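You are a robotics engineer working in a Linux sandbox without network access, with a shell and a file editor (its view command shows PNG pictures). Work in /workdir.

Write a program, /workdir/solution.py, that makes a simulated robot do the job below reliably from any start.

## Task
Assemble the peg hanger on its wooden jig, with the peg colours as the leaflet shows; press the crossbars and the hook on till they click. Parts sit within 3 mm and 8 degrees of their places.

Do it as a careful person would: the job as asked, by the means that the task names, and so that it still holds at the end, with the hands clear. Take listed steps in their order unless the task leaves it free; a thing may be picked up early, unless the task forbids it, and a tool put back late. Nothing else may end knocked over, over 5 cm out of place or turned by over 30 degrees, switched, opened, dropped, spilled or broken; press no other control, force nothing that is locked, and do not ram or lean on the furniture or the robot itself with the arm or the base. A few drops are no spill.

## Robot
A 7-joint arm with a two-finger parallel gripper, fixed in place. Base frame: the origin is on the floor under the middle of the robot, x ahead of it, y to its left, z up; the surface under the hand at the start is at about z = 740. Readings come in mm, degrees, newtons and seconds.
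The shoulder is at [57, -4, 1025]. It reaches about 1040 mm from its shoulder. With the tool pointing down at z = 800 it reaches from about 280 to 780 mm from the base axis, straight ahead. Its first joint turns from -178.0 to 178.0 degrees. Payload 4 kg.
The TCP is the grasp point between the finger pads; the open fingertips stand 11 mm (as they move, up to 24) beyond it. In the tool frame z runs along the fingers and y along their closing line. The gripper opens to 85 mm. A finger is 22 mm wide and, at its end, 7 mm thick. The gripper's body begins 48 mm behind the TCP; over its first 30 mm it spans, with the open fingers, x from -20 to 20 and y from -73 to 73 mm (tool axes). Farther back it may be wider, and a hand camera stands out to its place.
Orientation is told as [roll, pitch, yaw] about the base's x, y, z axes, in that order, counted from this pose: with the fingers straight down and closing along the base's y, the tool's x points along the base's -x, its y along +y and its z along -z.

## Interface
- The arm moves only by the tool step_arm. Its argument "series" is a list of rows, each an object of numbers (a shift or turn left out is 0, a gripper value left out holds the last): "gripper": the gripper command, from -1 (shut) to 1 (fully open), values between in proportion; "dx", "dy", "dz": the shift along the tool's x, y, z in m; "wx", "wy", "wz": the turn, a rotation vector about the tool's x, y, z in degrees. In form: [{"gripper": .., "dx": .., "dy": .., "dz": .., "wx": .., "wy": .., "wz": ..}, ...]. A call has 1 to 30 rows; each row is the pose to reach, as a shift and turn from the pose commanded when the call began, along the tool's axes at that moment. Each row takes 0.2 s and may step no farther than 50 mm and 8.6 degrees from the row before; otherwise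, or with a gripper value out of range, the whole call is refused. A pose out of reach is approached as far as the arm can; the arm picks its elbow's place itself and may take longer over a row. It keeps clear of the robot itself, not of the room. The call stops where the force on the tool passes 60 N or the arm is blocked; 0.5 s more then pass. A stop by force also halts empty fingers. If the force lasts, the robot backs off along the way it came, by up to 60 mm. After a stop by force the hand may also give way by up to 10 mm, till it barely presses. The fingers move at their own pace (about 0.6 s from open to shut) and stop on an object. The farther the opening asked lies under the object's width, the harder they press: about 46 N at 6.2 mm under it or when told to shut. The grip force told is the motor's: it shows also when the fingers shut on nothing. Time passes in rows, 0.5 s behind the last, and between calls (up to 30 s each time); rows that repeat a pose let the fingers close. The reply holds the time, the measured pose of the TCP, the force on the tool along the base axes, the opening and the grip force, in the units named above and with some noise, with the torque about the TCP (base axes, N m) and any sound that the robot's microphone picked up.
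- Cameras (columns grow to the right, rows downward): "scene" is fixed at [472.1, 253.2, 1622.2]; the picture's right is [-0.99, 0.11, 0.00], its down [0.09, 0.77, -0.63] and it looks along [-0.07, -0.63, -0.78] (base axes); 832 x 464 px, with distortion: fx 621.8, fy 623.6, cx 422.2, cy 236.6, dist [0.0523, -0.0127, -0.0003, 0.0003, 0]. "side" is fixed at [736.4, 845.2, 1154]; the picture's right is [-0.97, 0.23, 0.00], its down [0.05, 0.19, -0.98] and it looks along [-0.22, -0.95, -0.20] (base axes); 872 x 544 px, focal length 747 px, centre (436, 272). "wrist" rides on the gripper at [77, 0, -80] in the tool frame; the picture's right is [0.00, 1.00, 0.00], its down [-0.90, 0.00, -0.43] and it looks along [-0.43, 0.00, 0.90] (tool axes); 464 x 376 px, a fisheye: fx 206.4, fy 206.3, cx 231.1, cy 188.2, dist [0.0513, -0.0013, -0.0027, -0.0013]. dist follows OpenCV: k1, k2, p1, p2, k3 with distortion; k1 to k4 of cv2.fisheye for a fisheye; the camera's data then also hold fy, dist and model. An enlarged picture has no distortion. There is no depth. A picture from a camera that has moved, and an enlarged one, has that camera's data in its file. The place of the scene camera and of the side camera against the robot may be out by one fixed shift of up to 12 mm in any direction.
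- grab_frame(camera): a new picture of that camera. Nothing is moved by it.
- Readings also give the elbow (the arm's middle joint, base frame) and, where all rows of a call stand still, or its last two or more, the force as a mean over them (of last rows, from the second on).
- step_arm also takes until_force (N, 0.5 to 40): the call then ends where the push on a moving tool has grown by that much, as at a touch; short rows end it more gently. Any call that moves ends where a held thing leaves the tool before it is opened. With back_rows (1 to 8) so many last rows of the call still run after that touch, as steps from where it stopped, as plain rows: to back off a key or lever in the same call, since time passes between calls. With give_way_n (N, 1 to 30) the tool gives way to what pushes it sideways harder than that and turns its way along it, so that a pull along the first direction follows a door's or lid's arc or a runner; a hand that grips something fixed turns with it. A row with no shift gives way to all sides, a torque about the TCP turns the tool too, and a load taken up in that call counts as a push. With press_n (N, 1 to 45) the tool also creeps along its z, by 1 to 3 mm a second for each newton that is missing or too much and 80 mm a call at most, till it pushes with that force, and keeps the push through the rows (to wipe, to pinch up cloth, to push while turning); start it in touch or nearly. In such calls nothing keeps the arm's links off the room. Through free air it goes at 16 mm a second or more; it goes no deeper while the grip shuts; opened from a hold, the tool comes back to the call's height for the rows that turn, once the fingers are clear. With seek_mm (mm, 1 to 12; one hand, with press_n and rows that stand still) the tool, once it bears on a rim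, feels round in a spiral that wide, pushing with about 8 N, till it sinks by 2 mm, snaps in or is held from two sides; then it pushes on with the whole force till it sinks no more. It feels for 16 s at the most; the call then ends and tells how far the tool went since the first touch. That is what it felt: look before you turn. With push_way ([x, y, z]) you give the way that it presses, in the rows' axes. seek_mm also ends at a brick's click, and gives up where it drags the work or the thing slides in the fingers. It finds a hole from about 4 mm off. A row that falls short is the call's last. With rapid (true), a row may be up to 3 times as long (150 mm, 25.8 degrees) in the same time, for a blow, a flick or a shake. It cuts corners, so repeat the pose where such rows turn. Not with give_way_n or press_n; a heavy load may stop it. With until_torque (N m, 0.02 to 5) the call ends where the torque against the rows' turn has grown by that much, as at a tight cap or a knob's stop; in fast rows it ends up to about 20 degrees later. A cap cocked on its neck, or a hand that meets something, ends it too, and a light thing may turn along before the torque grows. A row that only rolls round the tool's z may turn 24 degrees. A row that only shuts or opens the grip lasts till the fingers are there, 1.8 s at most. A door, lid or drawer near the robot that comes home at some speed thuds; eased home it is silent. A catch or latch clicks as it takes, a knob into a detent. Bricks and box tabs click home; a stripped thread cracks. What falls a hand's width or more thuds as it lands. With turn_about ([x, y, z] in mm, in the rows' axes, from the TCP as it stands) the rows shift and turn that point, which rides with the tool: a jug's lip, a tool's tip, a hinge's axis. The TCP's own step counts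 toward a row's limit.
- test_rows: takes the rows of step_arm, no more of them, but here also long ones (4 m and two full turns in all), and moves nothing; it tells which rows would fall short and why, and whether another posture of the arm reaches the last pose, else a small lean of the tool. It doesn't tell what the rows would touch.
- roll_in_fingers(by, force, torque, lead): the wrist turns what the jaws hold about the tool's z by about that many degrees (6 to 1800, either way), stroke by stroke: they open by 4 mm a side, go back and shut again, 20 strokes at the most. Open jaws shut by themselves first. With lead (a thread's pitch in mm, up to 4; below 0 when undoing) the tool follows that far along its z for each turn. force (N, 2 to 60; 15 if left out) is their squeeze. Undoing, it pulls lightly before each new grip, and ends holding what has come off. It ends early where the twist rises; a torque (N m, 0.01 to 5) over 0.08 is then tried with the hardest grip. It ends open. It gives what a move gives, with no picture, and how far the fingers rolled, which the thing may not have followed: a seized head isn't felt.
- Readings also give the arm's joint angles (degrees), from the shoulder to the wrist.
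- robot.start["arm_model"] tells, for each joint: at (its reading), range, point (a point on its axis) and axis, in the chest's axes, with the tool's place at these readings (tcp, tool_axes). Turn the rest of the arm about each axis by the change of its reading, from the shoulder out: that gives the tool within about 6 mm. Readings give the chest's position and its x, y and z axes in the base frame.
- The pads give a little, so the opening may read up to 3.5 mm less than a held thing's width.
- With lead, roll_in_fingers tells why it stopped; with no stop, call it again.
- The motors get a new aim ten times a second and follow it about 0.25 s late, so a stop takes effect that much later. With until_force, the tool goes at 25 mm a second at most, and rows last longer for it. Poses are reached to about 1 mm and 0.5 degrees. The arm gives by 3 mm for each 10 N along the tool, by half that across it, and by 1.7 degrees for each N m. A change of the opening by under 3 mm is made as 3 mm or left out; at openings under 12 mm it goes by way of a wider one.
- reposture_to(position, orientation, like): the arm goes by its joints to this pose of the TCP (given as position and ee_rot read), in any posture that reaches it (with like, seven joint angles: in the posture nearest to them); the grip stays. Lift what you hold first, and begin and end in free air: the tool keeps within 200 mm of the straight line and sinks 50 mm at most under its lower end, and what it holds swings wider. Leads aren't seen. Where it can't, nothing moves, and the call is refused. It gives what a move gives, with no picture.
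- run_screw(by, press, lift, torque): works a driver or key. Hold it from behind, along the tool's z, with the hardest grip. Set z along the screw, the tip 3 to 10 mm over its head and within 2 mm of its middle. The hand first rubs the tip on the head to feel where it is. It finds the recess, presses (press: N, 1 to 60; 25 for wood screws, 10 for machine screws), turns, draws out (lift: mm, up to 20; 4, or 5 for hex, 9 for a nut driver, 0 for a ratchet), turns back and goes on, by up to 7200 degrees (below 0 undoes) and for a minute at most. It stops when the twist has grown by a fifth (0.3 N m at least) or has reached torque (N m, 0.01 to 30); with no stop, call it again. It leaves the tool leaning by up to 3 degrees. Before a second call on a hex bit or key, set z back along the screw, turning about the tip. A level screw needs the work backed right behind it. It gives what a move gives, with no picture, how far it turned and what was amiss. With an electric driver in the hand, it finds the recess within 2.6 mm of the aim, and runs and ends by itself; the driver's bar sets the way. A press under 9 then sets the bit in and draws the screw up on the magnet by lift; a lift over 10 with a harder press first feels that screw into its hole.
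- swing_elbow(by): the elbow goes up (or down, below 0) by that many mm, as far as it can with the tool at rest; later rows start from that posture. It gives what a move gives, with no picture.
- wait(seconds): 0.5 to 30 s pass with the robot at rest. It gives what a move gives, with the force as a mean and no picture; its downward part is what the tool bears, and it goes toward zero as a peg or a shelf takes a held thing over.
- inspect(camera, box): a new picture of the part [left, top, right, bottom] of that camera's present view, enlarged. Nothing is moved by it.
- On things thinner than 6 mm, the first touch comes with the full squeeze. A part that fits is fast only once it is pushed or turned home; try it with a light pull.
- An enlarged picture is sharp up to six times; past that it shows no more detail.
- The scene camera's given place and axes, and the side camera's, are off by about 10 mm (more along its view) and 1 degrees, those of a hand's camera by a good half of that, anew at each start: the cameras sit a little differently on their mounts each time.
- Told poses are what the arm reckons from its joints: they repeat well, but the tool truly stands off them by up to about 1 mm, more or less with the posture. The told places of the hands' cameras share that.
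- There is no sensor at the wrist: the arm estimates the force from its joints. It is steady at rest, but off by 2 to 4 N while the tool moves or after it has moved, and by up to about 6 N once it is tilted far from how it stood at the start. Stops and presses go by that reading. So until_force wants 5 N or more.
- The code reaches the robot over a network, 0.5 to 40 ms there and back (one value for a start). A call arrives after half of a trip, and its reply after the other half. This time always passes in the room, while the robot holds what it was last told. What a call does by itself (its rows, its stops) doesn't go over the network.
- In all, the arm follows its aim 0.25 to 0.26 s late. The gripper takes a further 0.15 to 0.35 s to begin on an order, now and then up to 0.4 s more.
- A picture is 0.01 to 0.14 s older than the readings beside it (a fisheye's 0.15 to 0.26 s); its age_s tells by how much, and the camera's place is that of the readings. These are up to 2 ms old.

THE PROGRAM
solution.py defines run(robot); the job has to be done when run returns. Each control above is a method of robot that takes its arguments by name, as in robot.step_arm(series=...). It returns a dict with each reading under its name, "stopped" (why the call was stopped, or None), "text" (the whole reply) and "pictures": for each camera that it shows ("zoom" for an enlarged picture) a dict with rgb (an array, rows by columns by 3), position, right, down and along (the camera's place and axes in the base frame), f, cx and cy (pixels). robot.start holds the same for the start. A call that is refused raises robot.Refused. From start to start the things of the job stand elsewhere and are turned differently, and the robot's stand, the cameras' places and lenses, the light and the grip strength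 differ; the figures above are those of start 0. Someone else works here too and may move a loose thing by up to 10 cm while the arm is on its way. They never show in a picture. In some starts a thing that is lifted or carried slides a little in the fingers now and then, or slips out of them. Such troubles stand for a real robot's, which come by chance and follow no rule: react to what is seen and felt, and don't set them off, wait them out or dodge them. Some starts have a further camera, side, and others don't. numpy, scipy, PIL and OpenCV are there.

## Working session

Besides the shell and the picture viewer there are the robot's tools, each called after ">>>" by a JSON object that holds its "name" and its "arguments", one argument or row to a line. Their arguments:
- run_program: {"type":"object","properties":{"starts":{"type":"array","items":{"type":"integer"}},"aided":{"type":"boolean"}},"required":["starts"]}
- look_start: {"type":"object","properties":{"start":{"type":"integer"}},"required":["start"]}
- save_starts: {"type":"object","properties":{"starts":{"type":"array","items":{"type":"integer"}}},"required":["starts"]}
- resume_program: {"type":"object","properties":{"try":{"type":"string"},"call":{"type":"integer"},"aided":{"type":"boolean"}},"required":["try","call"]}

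Start 0 reads:
clock: 0.0
position: [307.4, -346.3, 1102.1]
ee_rot: [0.1, 0.0, 0.0]
wrist_force: [0.0, 0.0, 0.0]
wrist_torque: [0.0, 0.0, 0.0]
opening: 85.1
finger_force: 0.1
joint angles: [-39.1, 15.7, 21.6, 78.5, -5.7, 87.0, -119.7]
elbow: [146.1, -78.0, 1429.0]
chest position: [0.3, -0.0, 1024.6]
chest axes: [[1.0, 0.0004, 0.0], [-0.0004, 1.0, 0.0], [0.0, 0.0, 1.0]]
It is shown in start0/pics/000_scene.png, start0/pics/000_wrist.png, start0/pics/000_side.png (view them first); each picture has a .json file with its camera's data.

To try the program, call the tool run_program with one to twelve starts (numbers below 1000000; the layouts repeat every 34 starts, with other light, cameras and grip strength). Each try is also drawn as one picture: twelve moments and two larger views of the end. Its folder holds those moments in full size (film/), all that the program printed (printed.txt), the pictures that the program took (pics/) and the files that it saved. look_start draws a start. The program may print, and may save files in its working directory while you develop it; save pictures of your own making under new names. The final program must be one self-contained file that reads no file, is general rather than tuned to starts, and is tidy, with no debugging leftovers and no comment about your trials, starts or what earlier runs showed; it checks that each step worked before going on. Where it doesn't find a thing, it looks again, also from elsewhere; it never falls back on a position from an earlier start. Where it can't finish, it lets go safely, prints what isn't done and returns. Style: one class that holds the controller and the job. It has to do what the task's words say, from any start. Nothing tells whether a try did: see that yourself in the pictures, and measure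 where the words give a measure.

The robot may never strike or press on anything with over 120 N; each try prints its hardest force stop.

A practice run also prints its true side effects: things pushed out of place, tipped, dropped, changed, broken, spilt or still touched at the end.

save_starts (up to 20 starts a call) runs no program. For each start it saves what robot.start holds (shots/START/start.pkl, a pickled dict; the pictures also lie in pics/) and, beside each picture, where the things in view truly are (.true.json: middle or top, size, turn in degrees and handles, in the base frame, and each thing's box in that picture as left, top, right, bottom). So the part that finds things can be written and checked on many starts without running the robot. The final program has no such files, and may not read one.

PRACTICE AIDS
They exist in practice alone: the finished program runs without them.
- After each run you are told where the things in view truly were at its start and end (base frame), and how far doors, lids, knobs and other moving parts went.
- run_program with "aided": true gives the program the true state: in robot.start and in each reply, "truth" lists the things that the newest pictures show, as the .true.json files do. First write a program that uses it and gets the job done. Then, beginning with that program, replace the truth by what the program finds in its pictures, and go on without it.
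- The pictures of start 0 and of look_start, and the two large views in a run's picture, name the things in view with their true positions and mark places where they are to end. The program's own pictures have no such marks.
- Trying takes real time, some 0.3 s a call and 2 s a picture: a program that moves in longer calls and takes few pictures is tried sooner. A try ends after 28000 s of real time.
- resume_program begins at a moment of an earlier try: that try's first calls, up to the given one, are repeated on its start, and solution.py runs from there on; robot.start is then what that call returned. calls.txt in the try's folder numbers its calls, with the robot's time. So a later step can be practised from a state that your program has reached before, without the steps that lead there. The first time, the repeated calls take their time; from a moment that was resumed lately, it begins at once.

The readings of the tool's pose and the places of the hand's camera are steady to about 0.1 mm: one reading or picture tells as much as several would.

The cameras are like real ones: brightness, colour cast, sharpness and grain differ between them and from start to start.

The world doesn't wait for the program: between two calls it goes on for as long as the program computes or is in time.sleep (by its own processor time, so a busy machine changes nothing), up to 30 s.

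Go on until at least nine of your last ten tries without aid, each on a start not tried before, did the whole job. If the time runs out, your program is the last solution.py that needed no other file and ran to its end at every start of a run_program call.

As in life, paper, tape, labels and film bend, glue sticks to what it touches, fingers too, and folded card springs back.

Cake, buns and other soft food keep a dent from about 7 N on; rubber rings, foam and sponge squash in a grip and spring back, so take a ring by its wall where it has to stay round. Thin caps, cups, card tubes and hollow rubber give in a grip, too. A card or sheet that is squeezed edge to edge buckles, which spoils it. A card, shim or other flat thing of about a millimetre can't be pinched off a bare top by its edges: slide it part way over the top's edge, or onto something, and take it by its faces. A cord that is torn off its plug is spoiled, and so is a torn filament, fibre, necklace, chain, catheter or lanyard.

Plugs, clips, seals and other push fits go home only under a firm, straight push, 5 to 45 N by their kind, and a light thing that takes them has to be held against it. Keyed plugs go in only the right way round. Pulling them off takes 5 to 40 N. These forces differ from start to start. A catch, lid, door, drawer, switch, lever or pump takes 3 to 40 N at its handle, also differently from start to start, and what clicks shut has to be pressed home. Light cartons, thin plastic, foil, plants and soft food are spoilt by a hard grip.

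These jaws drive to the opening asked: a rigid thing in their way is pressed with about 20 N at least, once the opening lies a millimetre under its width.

```bash
cd /workdir; ls -laR . | head -50; for f in start0/pics/*.json; do echo $f; cat $f; echo; done; nproc; free -g; python3 -c "import cv2, scipy, numpy; print(cv2.__version__, scipy.__version__, numpy.__version__)"
```

```text
.:
total 16
drwxr-xr-x  4 agent agent 4096 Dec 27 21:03 .
drwxr-xr-x 22 root  root  4096 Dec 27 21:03 ..
drwxr-xr-x  2 agent agent 4096 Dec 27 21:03 pics
drwxr-xr-x  3 agent agent 4096 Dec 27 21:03 start0

./pics:
total 8
drwxr-xr-x 2 agent agent 4096 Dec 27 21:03 .
drwxr-xr-x 4 agent agent 4096 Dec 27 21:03 ..

./start0:
total 12
drwxr-xr-x 3 agent agent 4096 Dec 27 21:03 .
drwxr-xr-x 4 agent agent 4096 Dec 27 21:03 ..
drwxr-xr-x 2 agent agent 4096 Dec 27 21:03 pics

./start0/pics:
total 1472
drwxr-xr-x 2 agent agent   4096 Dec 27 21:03 .
drwxr-xr-x 3 agent agent   4096 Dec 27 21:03 ..
-rw-r--r-- 1 agent agent    275 Jan  1  1970 000_scene.json
-rw-r--r-- 1 agent agent 553584 Jan  1  1970 000_scene.png
-rw-r--r-- 1 agent agent    195 Jan  1  1970 000_side.json
-rw-r--r-- 1 agent agent 636477 Jan  1  1970 000_side.png
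-rw-r--r-- 1 agent agent    268 Jan  1  1970 000_wrist.json
-rw-r--r-- 1 agent agent 290065 Jan  1  1970 000_wrist.png
start0/pics/000_scene.json
{"position": [472.1, 253.2, 1622.2], "right": [-0.9935, 0.1137, 0.0], "down": [0.0882, 0.7702, -0.6316], "along": [-0.0718, -0.6275, -0.7753], "f": 621.8, "cx": 422.2, "cy": 236.6, "fy": 623.6, "dist": [0.0523, -0.0127, -0.0003, 0.0003, 0], "model": "radial", "age_s": 0.124}
start0/pics/000_side.json
{"position": [736.4, 845.2, 1154.0], "right": [-0.9736, 0.2284, 0.0], "down": [0.0453, 0.193, -0.9802], "along": [-0.2238, -0.9542, -0.1982], "f": 747.3, "cx": 436.0, "cy": 272.0, "age_s": 0.105}
start0/pics/000_wrist.json
{"position": [230.8, -345.9, 1181.9], "right": [-0.0025, 1.0, 0.0015], "down": [0.9029, 0.0016, 0.43], "along": [0.43, 0.0025, -0.9029], "f": 206.4, "cx": 231.1, "cy": 188.2, "fy": 206.3, "dist": [0.0513, -0.0013, -0.0027, -0.0013], "model": "fisheye", "age_s": 0.188}
2
               total        used        free      shared  buff/cache   available
Mem:               3           0           3           0           0           3
Swap:              0           0           0
4.12.0 1.16.1 2.3.5
```

View /workdir/start0/pics/000_scene.png

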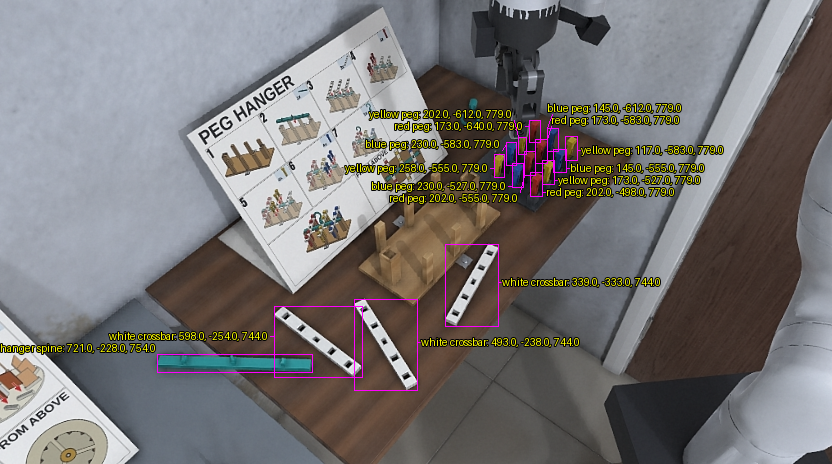

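View /workdir/start0/pics/000_wrist.png

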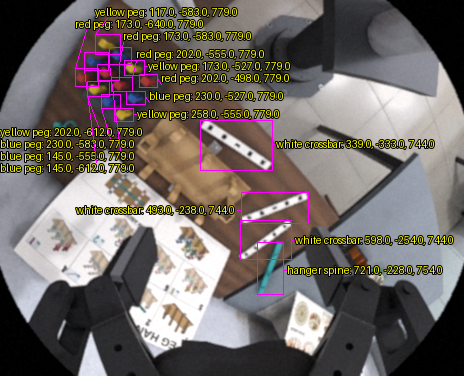

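View /workdir/start0/pics/000_side.png

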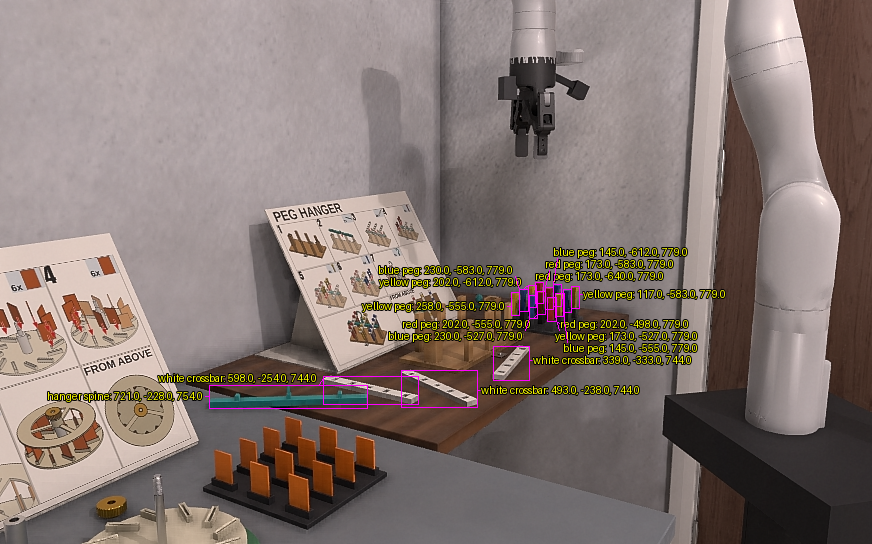

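>>> {"name": "save_starts", "arguments": {
  "starts": [0,1,2,3,4,5,6,7,8,9,10,11,12,13,14,15,16,17,18,19]
}}

```text
shots/0: start.pkl, pics/000_scene.true.json, pics/000_wrist.true.json, pics/000_side.true.json
shots/1: start.pkl, pics/000_scene.true.json, pics/000_wrist.true.json, pics/000_side.true.json
shots/2: start.pkl, pics/000_scene.true.json, pics/000_wrist.true.json, pics/000_side.true.json
shots/3: start.pkl, pics/000_scene.true.json, pics/000_wrist.true.json, pics/000_side.true.json
shots/4: start.pkl, pics/000_scene.true.json, pics/000_wrist.true.json, pics/000_side.true.json
shots/5: start.pkl, pics/000_scene.true.json, pics/000_wrist.true.json, pics/000_side.true.json
shots/6: start.pkl, pics/000_scene.true.json, pics/000_wrist.true.json, pics/000_side.true.json
shots/7: start.pkl, pics/000_scene.true.json, pics/000_wrist.true.json, pics/000_side.true.json
shots/8: start.pkl, pics/000_scene.true.json, pics/000_wrist.true.json, pics/000_side.true.json
shots/9: start.pkl, pics/000_scene.true.json, pics/000_wrist.true.json, pics/000_side.true.json
shots/10: start.pkl, pics/000_scene.true.json, pics/000_wrist.true.json, pics/000_side.true.json
shots/11: start.pkl, pics/000_scene.true.json, pics/000_wrist.true.json, pics/000_side.true.json
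shots/12: start.pkl, pics/000_scene.true.json, pics/000_wrist.true.json, pics/000_side.true.json
shots/13: start.pkl, pics/000_scene.true.json, pics/000_wrist.true.json, pics/000_side.true.json
shots/14: start.pkl, pics/000_scene.true.json, pics/000_wrist.true.json, pics/000_side.true.json
shots/15: start.pkl, pics/000_scene.true.json, pics/000_wrist.true.json, pics/000_side.true.json
shots/16: start.pkl, pics/000_scene.true.json, pics/000_wrist.true.json, pics/000_side.true.json
shots/17: start.pkl, pics/000_scene.true.json, pics/000_wrist.true.json, pics/000_side.true.json
shots/18: start.pkl, pics/000_scene.true.json, pics/000_wrist.true.json, pics/000_side.true.json
shots/19: start.pkl, pics/000_scene.true.json, pics/000_wrist.true.json, pics/000_side.true.json
```

```bash
cd /workdir; ls shots/0 shots/0/pics; cat shots/0/pics/000_scene.true.json; echo; python3 -c "
import pickle
d=pickle.load(open('shots/0/start.pkl','rb'))
for k,v in d.items():
    if k=='pictures':
        for c,p in v.items():
            print(c,{a:(b if a!='rgb' else b.shape) for a,b in p.items()})
    else: print(k,v)
"
```

```text
shots/0:
pics
start.pkl

shots/0/pics:
000_scene.json
000_scene.png
000_scene.true.json
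000_side.json
000_side.png
000_side.true.json
000_wrist.json
000_wrist.png
000_wrist.true.json
{"time_s": 0.0, "things": [{"name": "hanger spine", "centre": [721.0, -228.0, 754.0], "size": [230.0, 16.0, 29.0], "yaw": 172.0, "tilt": 0, "foot_top_z": [740.0, 769.0], "box": [157, 354, 312, 372]}, {"name": "red peg", "centre": [202.0, -555.0, 779.0], "size": [16.0, 12.0, 66.0], "yaw": -135.0, "tilt": 0, "foot_top_z": [746.0, 812.0], "box": [524, 151, 535, 175]}, {"name": "red peg", "centre": [202.0, -498.0, 779.0], "size": [16.0, 12.0, 66.0], "yaw": -135.0, "tilt": 0, "foot_top_z": [746.0, 812.0], "box": [530, 172, 542, 196]}, {"name": "red peg", "centre": [173.0, -640.0, 779.0], "size": [16.0, 12.0, 66.0], "yaw": -135.0, "tilt": 0, "foot_top_z": [746.0, 812.0], "box": [529, 120, 540, 142]}, {"name": "red peg", "centre": [173.0, -583.0, 779.0], "size": [16.0, 12.0, 66.0], "yaw": -135.0, "tilt": 0, "foot_top_z": [746.0, 812.0], "box": [535, 139, 547, 163]}, {"name": "yellow peg", "centre": [117.0, -583.0, 779.0], "size": [16.0, 12.0, 66.0], "yaw": -135.0, "tilt": 0, "foot_top_z": [746.0, 812.0], "box": [565, 136, 577, 160]}, {"name": "yellow peg", "centre": [258.0, -555.0, 779.0], "size": [16.0, 12.0, 66.0], "yaw": -135.0, "tilt": 0, "foot_top_z": [746.0, 812.0], "box": [494, 154, 504, 177]}, {"name": "yellow peg", "centre": [173.0, -527.0, 779.0], "size": [16.0, 12.0, 66.0], "yaw": -135.0, "tilt": 0, "foot_top_z": [746.0, 812.0], "box": [542, 160, 554, 184]}, {"name": "yellow peg", "centre": [202.0, -612.0, 779.0], "size": [16.0, 12.0, 66.0], "yaw": -135.0, "tilt": 0, "foot_top_z": [746.0, 812.0], "box": [518, 137, 526, 154]}, {"name": "blue peg", "centre": [230.0, -583.0, 779.0], "size": [16.0, 12.0, 66.0], "yaw": -135.0, "tilt": 0, "foot_top_z": [746.0, 812.0], "box": [506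, 142, 516, 165]}, {"name": "blue peg", "centre": [145.0, -555.0, 779.0], "size": [16.0, 12.0, 66.0], "yaw": -135.0, "tilt": 0, "foot_top_z": [746.0, 812.0], "box": [553, 149, 566, 172]}, {"name": "blue peg", "centre": [230.0, -527.0, 779.0], "size": [16.0, 12.0, 66.0], "yaw": -135.0, "tilt": 0, "foot_top_z": [746.0, 812.0], "box": [512, 163, 523, 187]}, {"name": "blue peg", "centre": [145.0, -612.0, 779.0], "size": [16.0, 12.0, 66.0], "yaw": -135.0, "tilt": 0, "foot_top_z": [746.0, 812.0], "box": [547, 128, 558, 151]}, {"name": "white crossbar", "centre": [339.0, -333.0, 744.0], "size": [19.0, 170.0, 8.0], "yaw": -34.0, "tilt": 0, "foot_top_z": [740.0, 748.0], "box": [445, 244, 498, 326]}, {"name": "white crossbar", "centre": [493.0, -238.0, 744.0], "size": [19.0, 170.0, 8.0], "yaw": -155.0, "tilt": 0, "foot_top_z": [740.0, 748.0], "box": [354, 299, 417, 390]}, {"name": "white crossbar", "centre": [598.0, -254.0, 744.0], "size": [19.0, 170.0, 8.0], "yaw": -135.0, "tilt": 0, "foot_top_z": [740.0, 748.0], "box": [274, 306, 362, 377]}]}
stopped None
text clock: 0.0
position: [307.4, -346.3, 1102.1]
ee_rot: [0.1, 0.0, 0.0]
wrist_force: [0.0, 0.0, 0.0]
wrist_torque: [0.0, 0.0, 0.0]
opening: 85.1
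finger_force: 0.1
joint angles: [-39.1, 15.7, 21.6, 78.5, -5.7, 87.0, -119.7]
elbow: [146.1, -78.0, 1429.0]
chest position: [0.3, -0.0, 1024.6]
chest axes: [[1.0, 0.0004, 0.0], [-0.0004, 1.0, 0.0], [0.0, 0.0, 1.0]]
clock 0.0
position [307.4, -346.3, 1102.1]
ee_rot [0.1, 0.0, 0.0]
wrist_force [0.0, 0.0, 0.0]
wrist_torque [0.0, 0.0, 0.0]
opening 85.1
finger_force 0.1
joint angles [-39.1, 15.7, 21.6, 78.5, -5.7, 87.0, -119.7]
elbow [146.1, -78.0, 1429.0]
chest position [0.3, -0.0, 1024.6]
chest axes [[1.0, 0.0004, 0.0], [-0.0004, 1.0, 0.0], [0.0, 0.0, 1.0]]
scene {'position': array([ 472.1,  253.2, 1622.2]), 'right': array([-0.9935,  0.1137,  0.    ]), 'down': array([ 0.0882,  0.7702, -0.6316]), 'along': array([-0.0718, -0.6275, -0.7753]), 'f': 621.8, 'cx': 422.2, 'cy': 236.6, 'fy': 623.6, 'dist': array([ 0.0523, -0.0127, -0.0003,  0.0003,  0.    ]), 'model': 'radial', 'age_s': 0.124, 'rgb': (464, 832, 3)}
wrist {'position': array([ 230.8, -345.9, 1181.9]), 'right': array([-0.0025,  1.    ,  0.0015]), 'down': array([0.9029, 0.0016, 0.43  ]), 'along': array([ 0.43  ,  0.0025, -0.9029]), 'f': 206.4, 'cx': 231.1, 'cy': 188.2, 'fy': 206.3, 'dist': array([ 0.0513, -0.0013, -0.0027, -0.0013]), 'model': 'fisheye', 'age_s': 0.188, 'rgb': (376, 464, 3)}
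side {'position': array([ 736.4,  845.2, 1154. ]), 'right': array([-0.9736,  0.2284,  0.    ]), 'down': array([ 0.0453,  0.193 , -0.9802]), 'along': array([-0.2238, -0.9542, -0.1982]), 'f': 747.3, 'cx': 436.0, 'cy': 272.0, 'age_s': 0.105, 'rgb': (544, 872, 3)}
arm_model {'at': [-39.11, 15.66, 21.6, 78.51, -5.73, 87.01, -119.71], 'range': [[-175.0, 175.0], [-126.0, 126.0], [-175.0, 175.0], [2.0, 145.0], [-175.0, 175.0], [-117.0, 117.0], [-175.0, 175.0]], 'point': [[60.0, 0.0, -128.4], [56.6, -4.2, 0.0], [96.7, -44.9, 202.6], [146.2, -77.6, 404.5], [254.8, -255.2, 392.6], [307.4, -347.0, 386.9], [307.5, -346.6, 219.4]], 'axis': [[0.0, 0.0, 1.0], [0.6308, 0.7759, 0.0], [-0.2095, 0.1703, -0.9629], [0.8616, 0.4978, -0.0994], [-0.4949, 0.8673, 0.0541], [0.8686, 0.4956, 0.0003], [0.0007, -0.0017, 1.0]], 'slides': [False, False, False, False, False, False, False], 'tcp': [307.4, -346.3, 77.4], 'tool_axes': [[-1.0, 0.0, 0.0007], [0.0, 1.0, 0.0017], [-0.0007, 0.0017, -1.0]]}
```

>>> {"name": "save_starts", "arguments": {
  "starts": [20,21,22,23,24,25,26,27,28,29,30,31,32,33]
}}

```text
shots/20: start.pkl, pics/000_scene.true.json, pics/000_wrist.true.json, pics/000_side.true.json
shots/21: start.pkl, pics/000_scene.true.json, pics/000_wrist.true.json, pics/000_side.true.json
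shots/22: start.pkl, pics/000_scene.true.json, pics/000_wrist.true.json, pics/000_side.true.json
shots/23: start.pkl, pics/000_scene.true.json, pics/000_wrist.true.json, pics/000_side.true.json
shots/24: start.pkl, pics/000_scene.true.json, pics/000_wrist.true.json, pics/000_side.true.json
shots/25: start.pkl, pics/000_scene.true.json, pics/000_wrist.true.json, pics/000_side.true.json
shots/26: start.pkl, pics/000_scene.true.json, pics/000_wrist.true.json, pics/000_side.true.json
shots/27: start.pkl, pics/000_scene.true.json, pics/000_wrist.true.json, pics/000_side.true.json
shots/28: start.pkl, pics/000_scene.true.json, pics/000_wrist.true.json, pics/000_side.true.json
shots/29: start.pkl, pics/000_scene.true.json, pics/000_wrist.true.json, pics/000_side.true.json
shots/30: start.pkl, pics/000_scene.true.json, pics/000_wrist.true.json, pics/000_side.true.json
shots/31: start.pkl, pics/000_scene.true.json, pics/000_wrist.true.json, pics/000_side.true.json
shots/32: start.pkl, pics/000_scene.true.json, pics/000_wrist.true.json, pics/000_side.true.json
shots/33: start.pkl, pics/000_scene.true.json, pics/000_wrist.true.json, pics/000_side.true.json
```

```bash
cd /workdir; mkdir -p dev v; cat > dev/mont.py <<'E'
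import pickle, numpy as np, cv2, sys
for cam in ['scene','wrist']:
  for a in range(0,34,6 if cam=='scene' else 12):
    n=6 if cam=='scene' else 12
    ims=[]
    for s in range(a,a+n):
        if s<34:
            d=pickle.load(open(f'shots/{s}/start.pkl','rb'))
            im=d['pictures'][cam]['rgb'][:,:,::-1].copy()
            cv2.putText(im,str(s),(5,25),0,0.9,(0,255,255),2)
            im=cv2.resize(im,(832,464) if cam=='scene' else (464,376))
        else: im=np.zeros_like(ims[0])
        ims.append(im)
    c=2 if cam=='scene' else 4
    cv2.imwrite(f'v/m_{cam}_{a}.png',np.vstack([np.hstack(ims[i:i+c]) for i in range(0,n,c)]))
E
python3 dev/mont.py; python3 -c "
import pickle,json
for s in range(34):
    d=pickle.load(open(f'shots/{s}/start.pkl','rb'))
    print(s,d['position'],d['ee_rot'],d['chest position'],{c:(p['rgb'].shape,p['f'],list(p['position'])) for c,p in d['pictures'].items()})
" | sed 's/np.float64//g'
```

```text
0 [307.4, -346.3, 1102.1] [0.1, 0.0, 0.0] [0.3, -0.0, 1024.6] {'scene': ((464, 832, 3), 621.8, [(472.1), (253.2), (1622.2)]), 'wrist': ((376, 464, 3), 206.4, [(230.8), (-345.9), (1181.9)]), 'side': ((544, 872, 3), 747.3, [(736.4), (845.2), (1154.0)])}
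1 [443.4, -121.6, 1093.4] [0.0, 0.0, 0.1] [-0.2, -0.2, 1024.8] {'scene': ((464, 832, 3), 621.8, [(1012.1), (274.2), (1773.4)]), 'wrist': ((376, 464, 3), 206.4, [(366.2), (-122.0), (1173.0)]), 'side': ((544, 872, 3), 747.3, [(798.9), (353.5), (1158.4)])}
2 [432.8, -154.5, 1053.6] [0.1, 0.0, 0.1] [0.1, -0.0, 1024.8] {'scene': ((464, 832, 3), 406.6, [(893.4), (-120.6), (1600.9)]), 'wrist': ((376, 464, 3), 206.4, [(356.2), (-155.1), (1133.2)]), 'side': ((544, 872, 3), 747.3, [(811.5), (746.5), (1227.9)])}
3 [549.3, 17.5, 1011.8] [0.0, -0.1, 0.0] [0.2, 0.0, 1024.8] {'scene': ((464, 832, 3), 430.7, [(945.7), (53.3), (1598.6)]), 'wrist': ((376, 464, 3), 206.4, [(471.9), (18.0), (1091.2)]), 'side': ((544, 872, 3), 747.3, [(520.6), (552.8), (1111.5)])}
4 [296.6, -351.4, 1035.6] [0.0, 0.0, 0.1] [-0.1, -0.0, 1024.8] {'scene': ((464, 832, 3), 602.9, [(625.9), (290.3), (1400.1)]), 'wrist': ((376, 464, 3), 206.4, [(219.4), (-352.1), (1115.1)]), 'side': ((544, 872, 3), 747.3, [(924.4), (1011.9), (1522.9)])}
5 [259.3, -379.9, 1071.3] [0.0, 0.0, 0.1] [0.0, 0.2, 1024.8] {'scene': ((464, 832, 3), 507.2, [(604.7), (269.5), (1413.0)]), 'wrist': ((376, 464, 3), 206.4, [(182.7), (-379.2), (1150.7)]), 'side': ((544, 872, 3), 747.3, [(327.4), (1158.3), (1321.3)])}
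6 [454.4, -119.0, 1117.7] [-0.1, 0.0, 0.1] [-0.1, 0.1, 1025.0] {'scene': ((464, 832, 3), 563.4, [(697.5), (431.9), (1404.2)]), 'wrist': ((376, 464, 3), 206.4, [(377.7), (-118.7), (1197.1)]), 'side': ((544, 872, 3), 747.3, [(718.1), (1232.2), (1508.6)])}
7 [288.1, -352.9, 1093.0] [0.0, 0.0, 0.0] [-0.1, 0.1, 1024.8] {'scene': ((464, 832, 3), 589.2, [(319.2), (324.5), (1443.7)]), 'wrist': ((376, 464, 3), 206.4, [(210.6), (-352.9), (1172.7)]), 'side': ((544, 872, 3), 747.3, [(635.0), (1122.0), (1472.1)])}
8 [183.7, -401.7, 1106.6] [0.0, 0.1, 0.0] [-0.1, -0.1, 1024.8] {'scene': ((464, 832, 3), 621.8, [(606.6), (595.1), (1722.2)]), 'wrist': ((376, 464, 3), 206.4, [(106.6), (-402.4), (1186.5)]), 'side': ((544, 872, 3), 747.3, [(1041.1), (718.7), (1174.0)])}
9 [378.7, -336.8, 1053.1] [-0.1, -0.1, 0.0] [0.1, -0.0, 1024.7] {'scene': ((464, 832, 3), 621.8, [(503.7), (431.1), (1815.0)]), 'wrist': ((376, 464, 3), 206.4, [(301.9), (-336.2), (1132.7)]), 'side': ((544, 872, 3), 747.3, [(857.6), (1007.8), (1535.1)])}
10 [123.6, -442.5, 1011.2] [0.1, 0.0, -0.1] [-0.2, -0.1, 1024.9] {'scene': ((464, 832, 3), 621.8, [(439.0), (246.4), (1574.3)]), 'wrist': ((376, 464, 3), 206.4, [(46.9), (-443.0), (1090.6)]), 'side': ((544, 872, 3), 747.3, [(920.0), (663.7), (1387.4)])}
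11 [148.5, -345.6, 1100.1] [0.0, 0.0, 0.0] [0.0, -0.1, 1024.7] {'scene': ((464, 832, 3), 580.1, [(416.3), (262.4), (1537.9)]), 'wrist': ((376, 464, 3), 206.4, [(71.3), (-345.9), (1179.6)]), 'side': ((544, 872, 3), 747.3, [(867.9), (663.1), (1388.2)])}
12 [452.6, -151.5, 1085.8] [0.0, 0.0, 0.1] [0.1, 0.1, 1025.0] {'scene': ((464, 832, 3), 621.8, [(449.9), (978.2), (1801.2)]), 'wrist': ((376, 464, 3), 206.4, [(376.0), (-151.6), (1165.4)]), 'side': ((544, 872, 3), 709.4, [(621.7), (386.6), (1277.0)])}
13 [456.2, -124.0, 1119.4] [0.0, 0.0, 0.0] [-0.1, 0.2, 1025.0] {'scene': ((464, 832, 3), 529.3, [(575.5), (410.3), (1404.5)]), 'wrist': ((376, 464, 3), 206.4, [(378.9), (-123.7), (1198.9)]), 'side': ((544, 872, 3), 747.3, [(622.9), (1268.8), (1272.7)])}
14 [294.7, -352.9, 1091.6] [0.0, 0.0, 0.0] [-0.2, -0.1, 1024.7] {'scene': ((464, 832, 3), 497.8, [(512.2), (284.6), (1554.2)]), 'wrist': ((376, 464, 3), 206.4, [(218.3), (-352.9), (1170.9)]), 'side': ((544, 872, 3), 747.3, [(707.9), (1242.8), (1314.6)])}
15 [21.4, -375.9, 1033.9] [-0.2, 0.0, 0.0] [0.2, -0.0, 1024.7] {'scene': ((464, 832, 3), 565.9, [(773.9), (370.7), (1384.0)]), 'wrist': ((376, 464, 3), 206.4, [(-54.7), (-375.8), (1113.3)]), 'side': ((544, 872, 3), 747.3, [(549.5), (888.6), (1160.2)])}
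16 [329.4, -320.5, 1011.7] [0.0, 0.0, 0.1] [0.0, -0.1, 1024.7] {'scene': ((464, 832, 3), 621.8, [(755.2), (466.9), (1712.8)]), 'wrist': ((376, 464, 3), 206.4, [(253.1), (-320.5), (1091.5)]), 'side': ((544, 872, 3), 747.3, [(1002.6), (1025.2), (1396.4)])}
17 [422.3, -181.9, 1075.2] [0.0, 0.0, 0.0] [-0.1, -0.1, 1024.8] {'scene': ((464, 832, 3), 621.8, [(344.2), (571.7), (1634.6)]), 'wrist': ((376, 464, 3), 206.4, [(345.5), (-181.3), (1154.9)]), 'side': ((544, 872, 3), 747.3, [(762.2), (684.7), (1207.9)])}
18 [42.7, -373.2, 1087.4] [0.0, 0.0, -0.1] [-0.0, -0.1, 1024.9] {'scene': ((464, 832, 3), 476.4, [(344.3), (193.5), (1550.9)]), 'wrist': ((376, 464, 3), 206.4, [(-34.1), (-373.5), (1167.1)]), 'side': ((544, 872, 3), 747.3, [(738.0), (690.9), (1205.0)])}
19 [126.0, -422.0, 1116.1] [0.1, 0.1, 0.0] [-0.0, -0.0, 1024.7] {'scene': ((464, 832, 3), 621.8, [(495.3), (763.7), (1555.7)]), 'wrist': ((376, 464, 3), 206.4, [(49.1), (-422.8), (1195.9)]), 'side': ((544, 872, 3), 747.3, [(790.5), (509.2), (1100.9)])}
20 [457.6, -48.2, 1098.3] [0.0, -0.1, 0.0] [-0.1, -0.1, 1024.9] {'scene': ((464, 832, 3), 621.8, [(921.8), (624.5), (1513.3)]), 'wrist': ((376, 464, 3), 206.4, [(380.1), (-48.2), (1177.7)]), 'side': ((544, 872, 3), 747.3, [(969.0), (1163.0), (1253.8)])}
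21 [416.6, -204.0, 1092.8] [0.0, 0.0, 0.1] [-0.3, 0.0, 1024.7] {'scene': ((464, 832, 3), 619.6, [(652.5), (343.9), (1401.0)]), 'wrist': ((376, 464, 3), 206.4, [(339.3), (-204.5), (1172.3)]), 'side': ((544, 872, 3), 747.3, [(815.9), (1123.4), (1462.3)])}
22 [279.7, -370.1, 1048.5] [0.0, -0.1, -0.1] [0.1, -0.1, 1024.7] {'scene': ((464, 832, 3), 559.5, [(477.4), (265.3), (1351.9)]), 'wrist': ((376, 464, 3), 206.4, [(202.9), (-369.9), (1127.8)]), 'side': ((544, 872, 3), 747.3, [(874.2), (1011.9), (1277.0)])}
23 [29.2, -375.4, 1087.0] [0.0, 0.0, 0.1] [0.1, -0.1, 1024.8] {'scene': ((464, 832, 3), 618.2, [(474.2), (427.4), (1369.3)]), 'wrist': ((376, 464, 3), 206.4, [(-48.0), (-375.8), (1166.4)]), 'side': ((544, 872, 3), 747.3, [(725.8), (1224.1), (1253.3)])}
24 [420.9, -48.7, 1100.2] [0.0, 0.0, 0.0] [0.0, -0.0, 1024.8] {'scene': ((464, 832, 3), 537.8, [(817.7), (326.6), (1493.5)]), 'wrist': ((376, 464, 3), 206.4, [(343.8), (-49.3), (1179.5)]), 'side': ((544, 872, 3), 747.3, [(791.3), (1284.9), (1266.1)])}
25 [332.3, -324.4, 1070.0] [0.0, 0.0, 0.1] [0.2, -0.1, 1024.8] {'scene': ((464, 832, 3), 616.7, [(538.9), (405.1), (1363.3)]), 'wrist': ((376, 464, 3), 206.4, [(255.9), (-324.5), (1149.7)]), 'side': ((544, 872, 3), 747.3, [(799.8), (1106.3), (1548.8)])}
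26 [283.3, -362.3, 1012.9] [0.0, 0.0, 0.0] [0.3, 0.2, 1024.8] {'scene': ((464, 832, 3), 553.9, [(671.3), (436.8), (1344.5)]), 'wrist': ((376, 464, 3), 206.4, [(206.2), (-362.4), (1092.7)]), 'side': ((544, 872, 3), 747.3, [(618.1), (1302.5), (1235.5)])}
27 [343.9, -248.9, 1085.3] [0.0, 0.0, 0.0] [-0.1, 0.1, 1024.8] {'scene': ((464, 832, 3), 586.3, [(655.4), (263.1), (1509.1)]), 'wrist': ((376, 464, 3), 206.4, [(266.5), (-248.5), (1165.1)]), 'side': ((544, 872, 3), 747.3, [(730.6), (1191.0), (1261.5)])}
28 [-20.9, -375.5, 1083.8] [0.0, 0.0, 0.0] [0.1, 0.1, 1024.9] {'scene': ((464, 832, 3), 621.8, [(569.6), (377.0), (1372.3)]), 'wrist': ((376, 464, 3), 206.4, [(-97.4), (-375.8), (1163.4)]), 'side': ((544, 872, 3), 747.3, [(770.0), (1065.5), (1614.6)])}
29 [480.1, -255.4, 1028.4] [-0.1, -0.1, 0.0] [0.1, -0.1, 1024.9] {'scene': ((464, 832, 3), 432.5, [(941.6), (-104.4), (1617.9)]), 'wrist': ((376, 464, 3), 206.4, [(403.1), (-255.5), (1108.2)]), 'side': ((544, 872, 3), 706.9, [(885.2), (361.0), (1066.5)])}
30 [63.3, -468.7, 1014.8] [0.0, 0.0, 0.1] [0.1, -0.0, 1024.7] {'scene': ((464, 832, 3), 534.1, [(337.6), (269.0), (1440.6)]), 'wrist': ((376, 464, 3), 206.4, [(-13.4), (-468.3), (1094.2)]), 'side': ((544, 872, 3), 747.3, [(749.9), (688.7), (1174.1)])}
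31 [-70.7, -369.6, 1024.2] [0.0, 0.0, 0.1] [0.0, 0.0, 1024.8] {'scene': ((464, 832, 3), 616.4, [(389.4), (145.9), (1675.0)]), 'wrist': ((376, 464, 3), 206.4, [(-147.9), (-369.5), (1103.7)]), 'side': ((544, 872, 3), 747.3, [(773.0), (414.7), (1089.7)])}
32 [256.3, -275.2, 1112.5] [0.0, 0.0, 0.0] [0.0, 0.1, 1024.6] {'scene': ((464, 832, 3), 516.2, [(611.8), (275.5), (1367.7)]), 'wrist': ((376, 464, 3), 206.4, [(179.5), (-275.5), (1192.2)]), 'side': ((544, 872, 3), 747.3, [(411.5), (1130.3), (1300.1)])}
33 [212.6, -407.6, 1041.3] [0.0, 0.0, 0.1] [-0.0, 0.0, 1024.7] {'scene': ((464, 832, 3), 468.1, [(742.0), (149.3), (1542.6)]), 'wrist': ((376, 464, 3), 206.4, [(135.0), (-408.0), (1120.8)]), 'side': ((544, 872, 3), 747.3, [(1076.9), (989.4), (1493.3)])}
```

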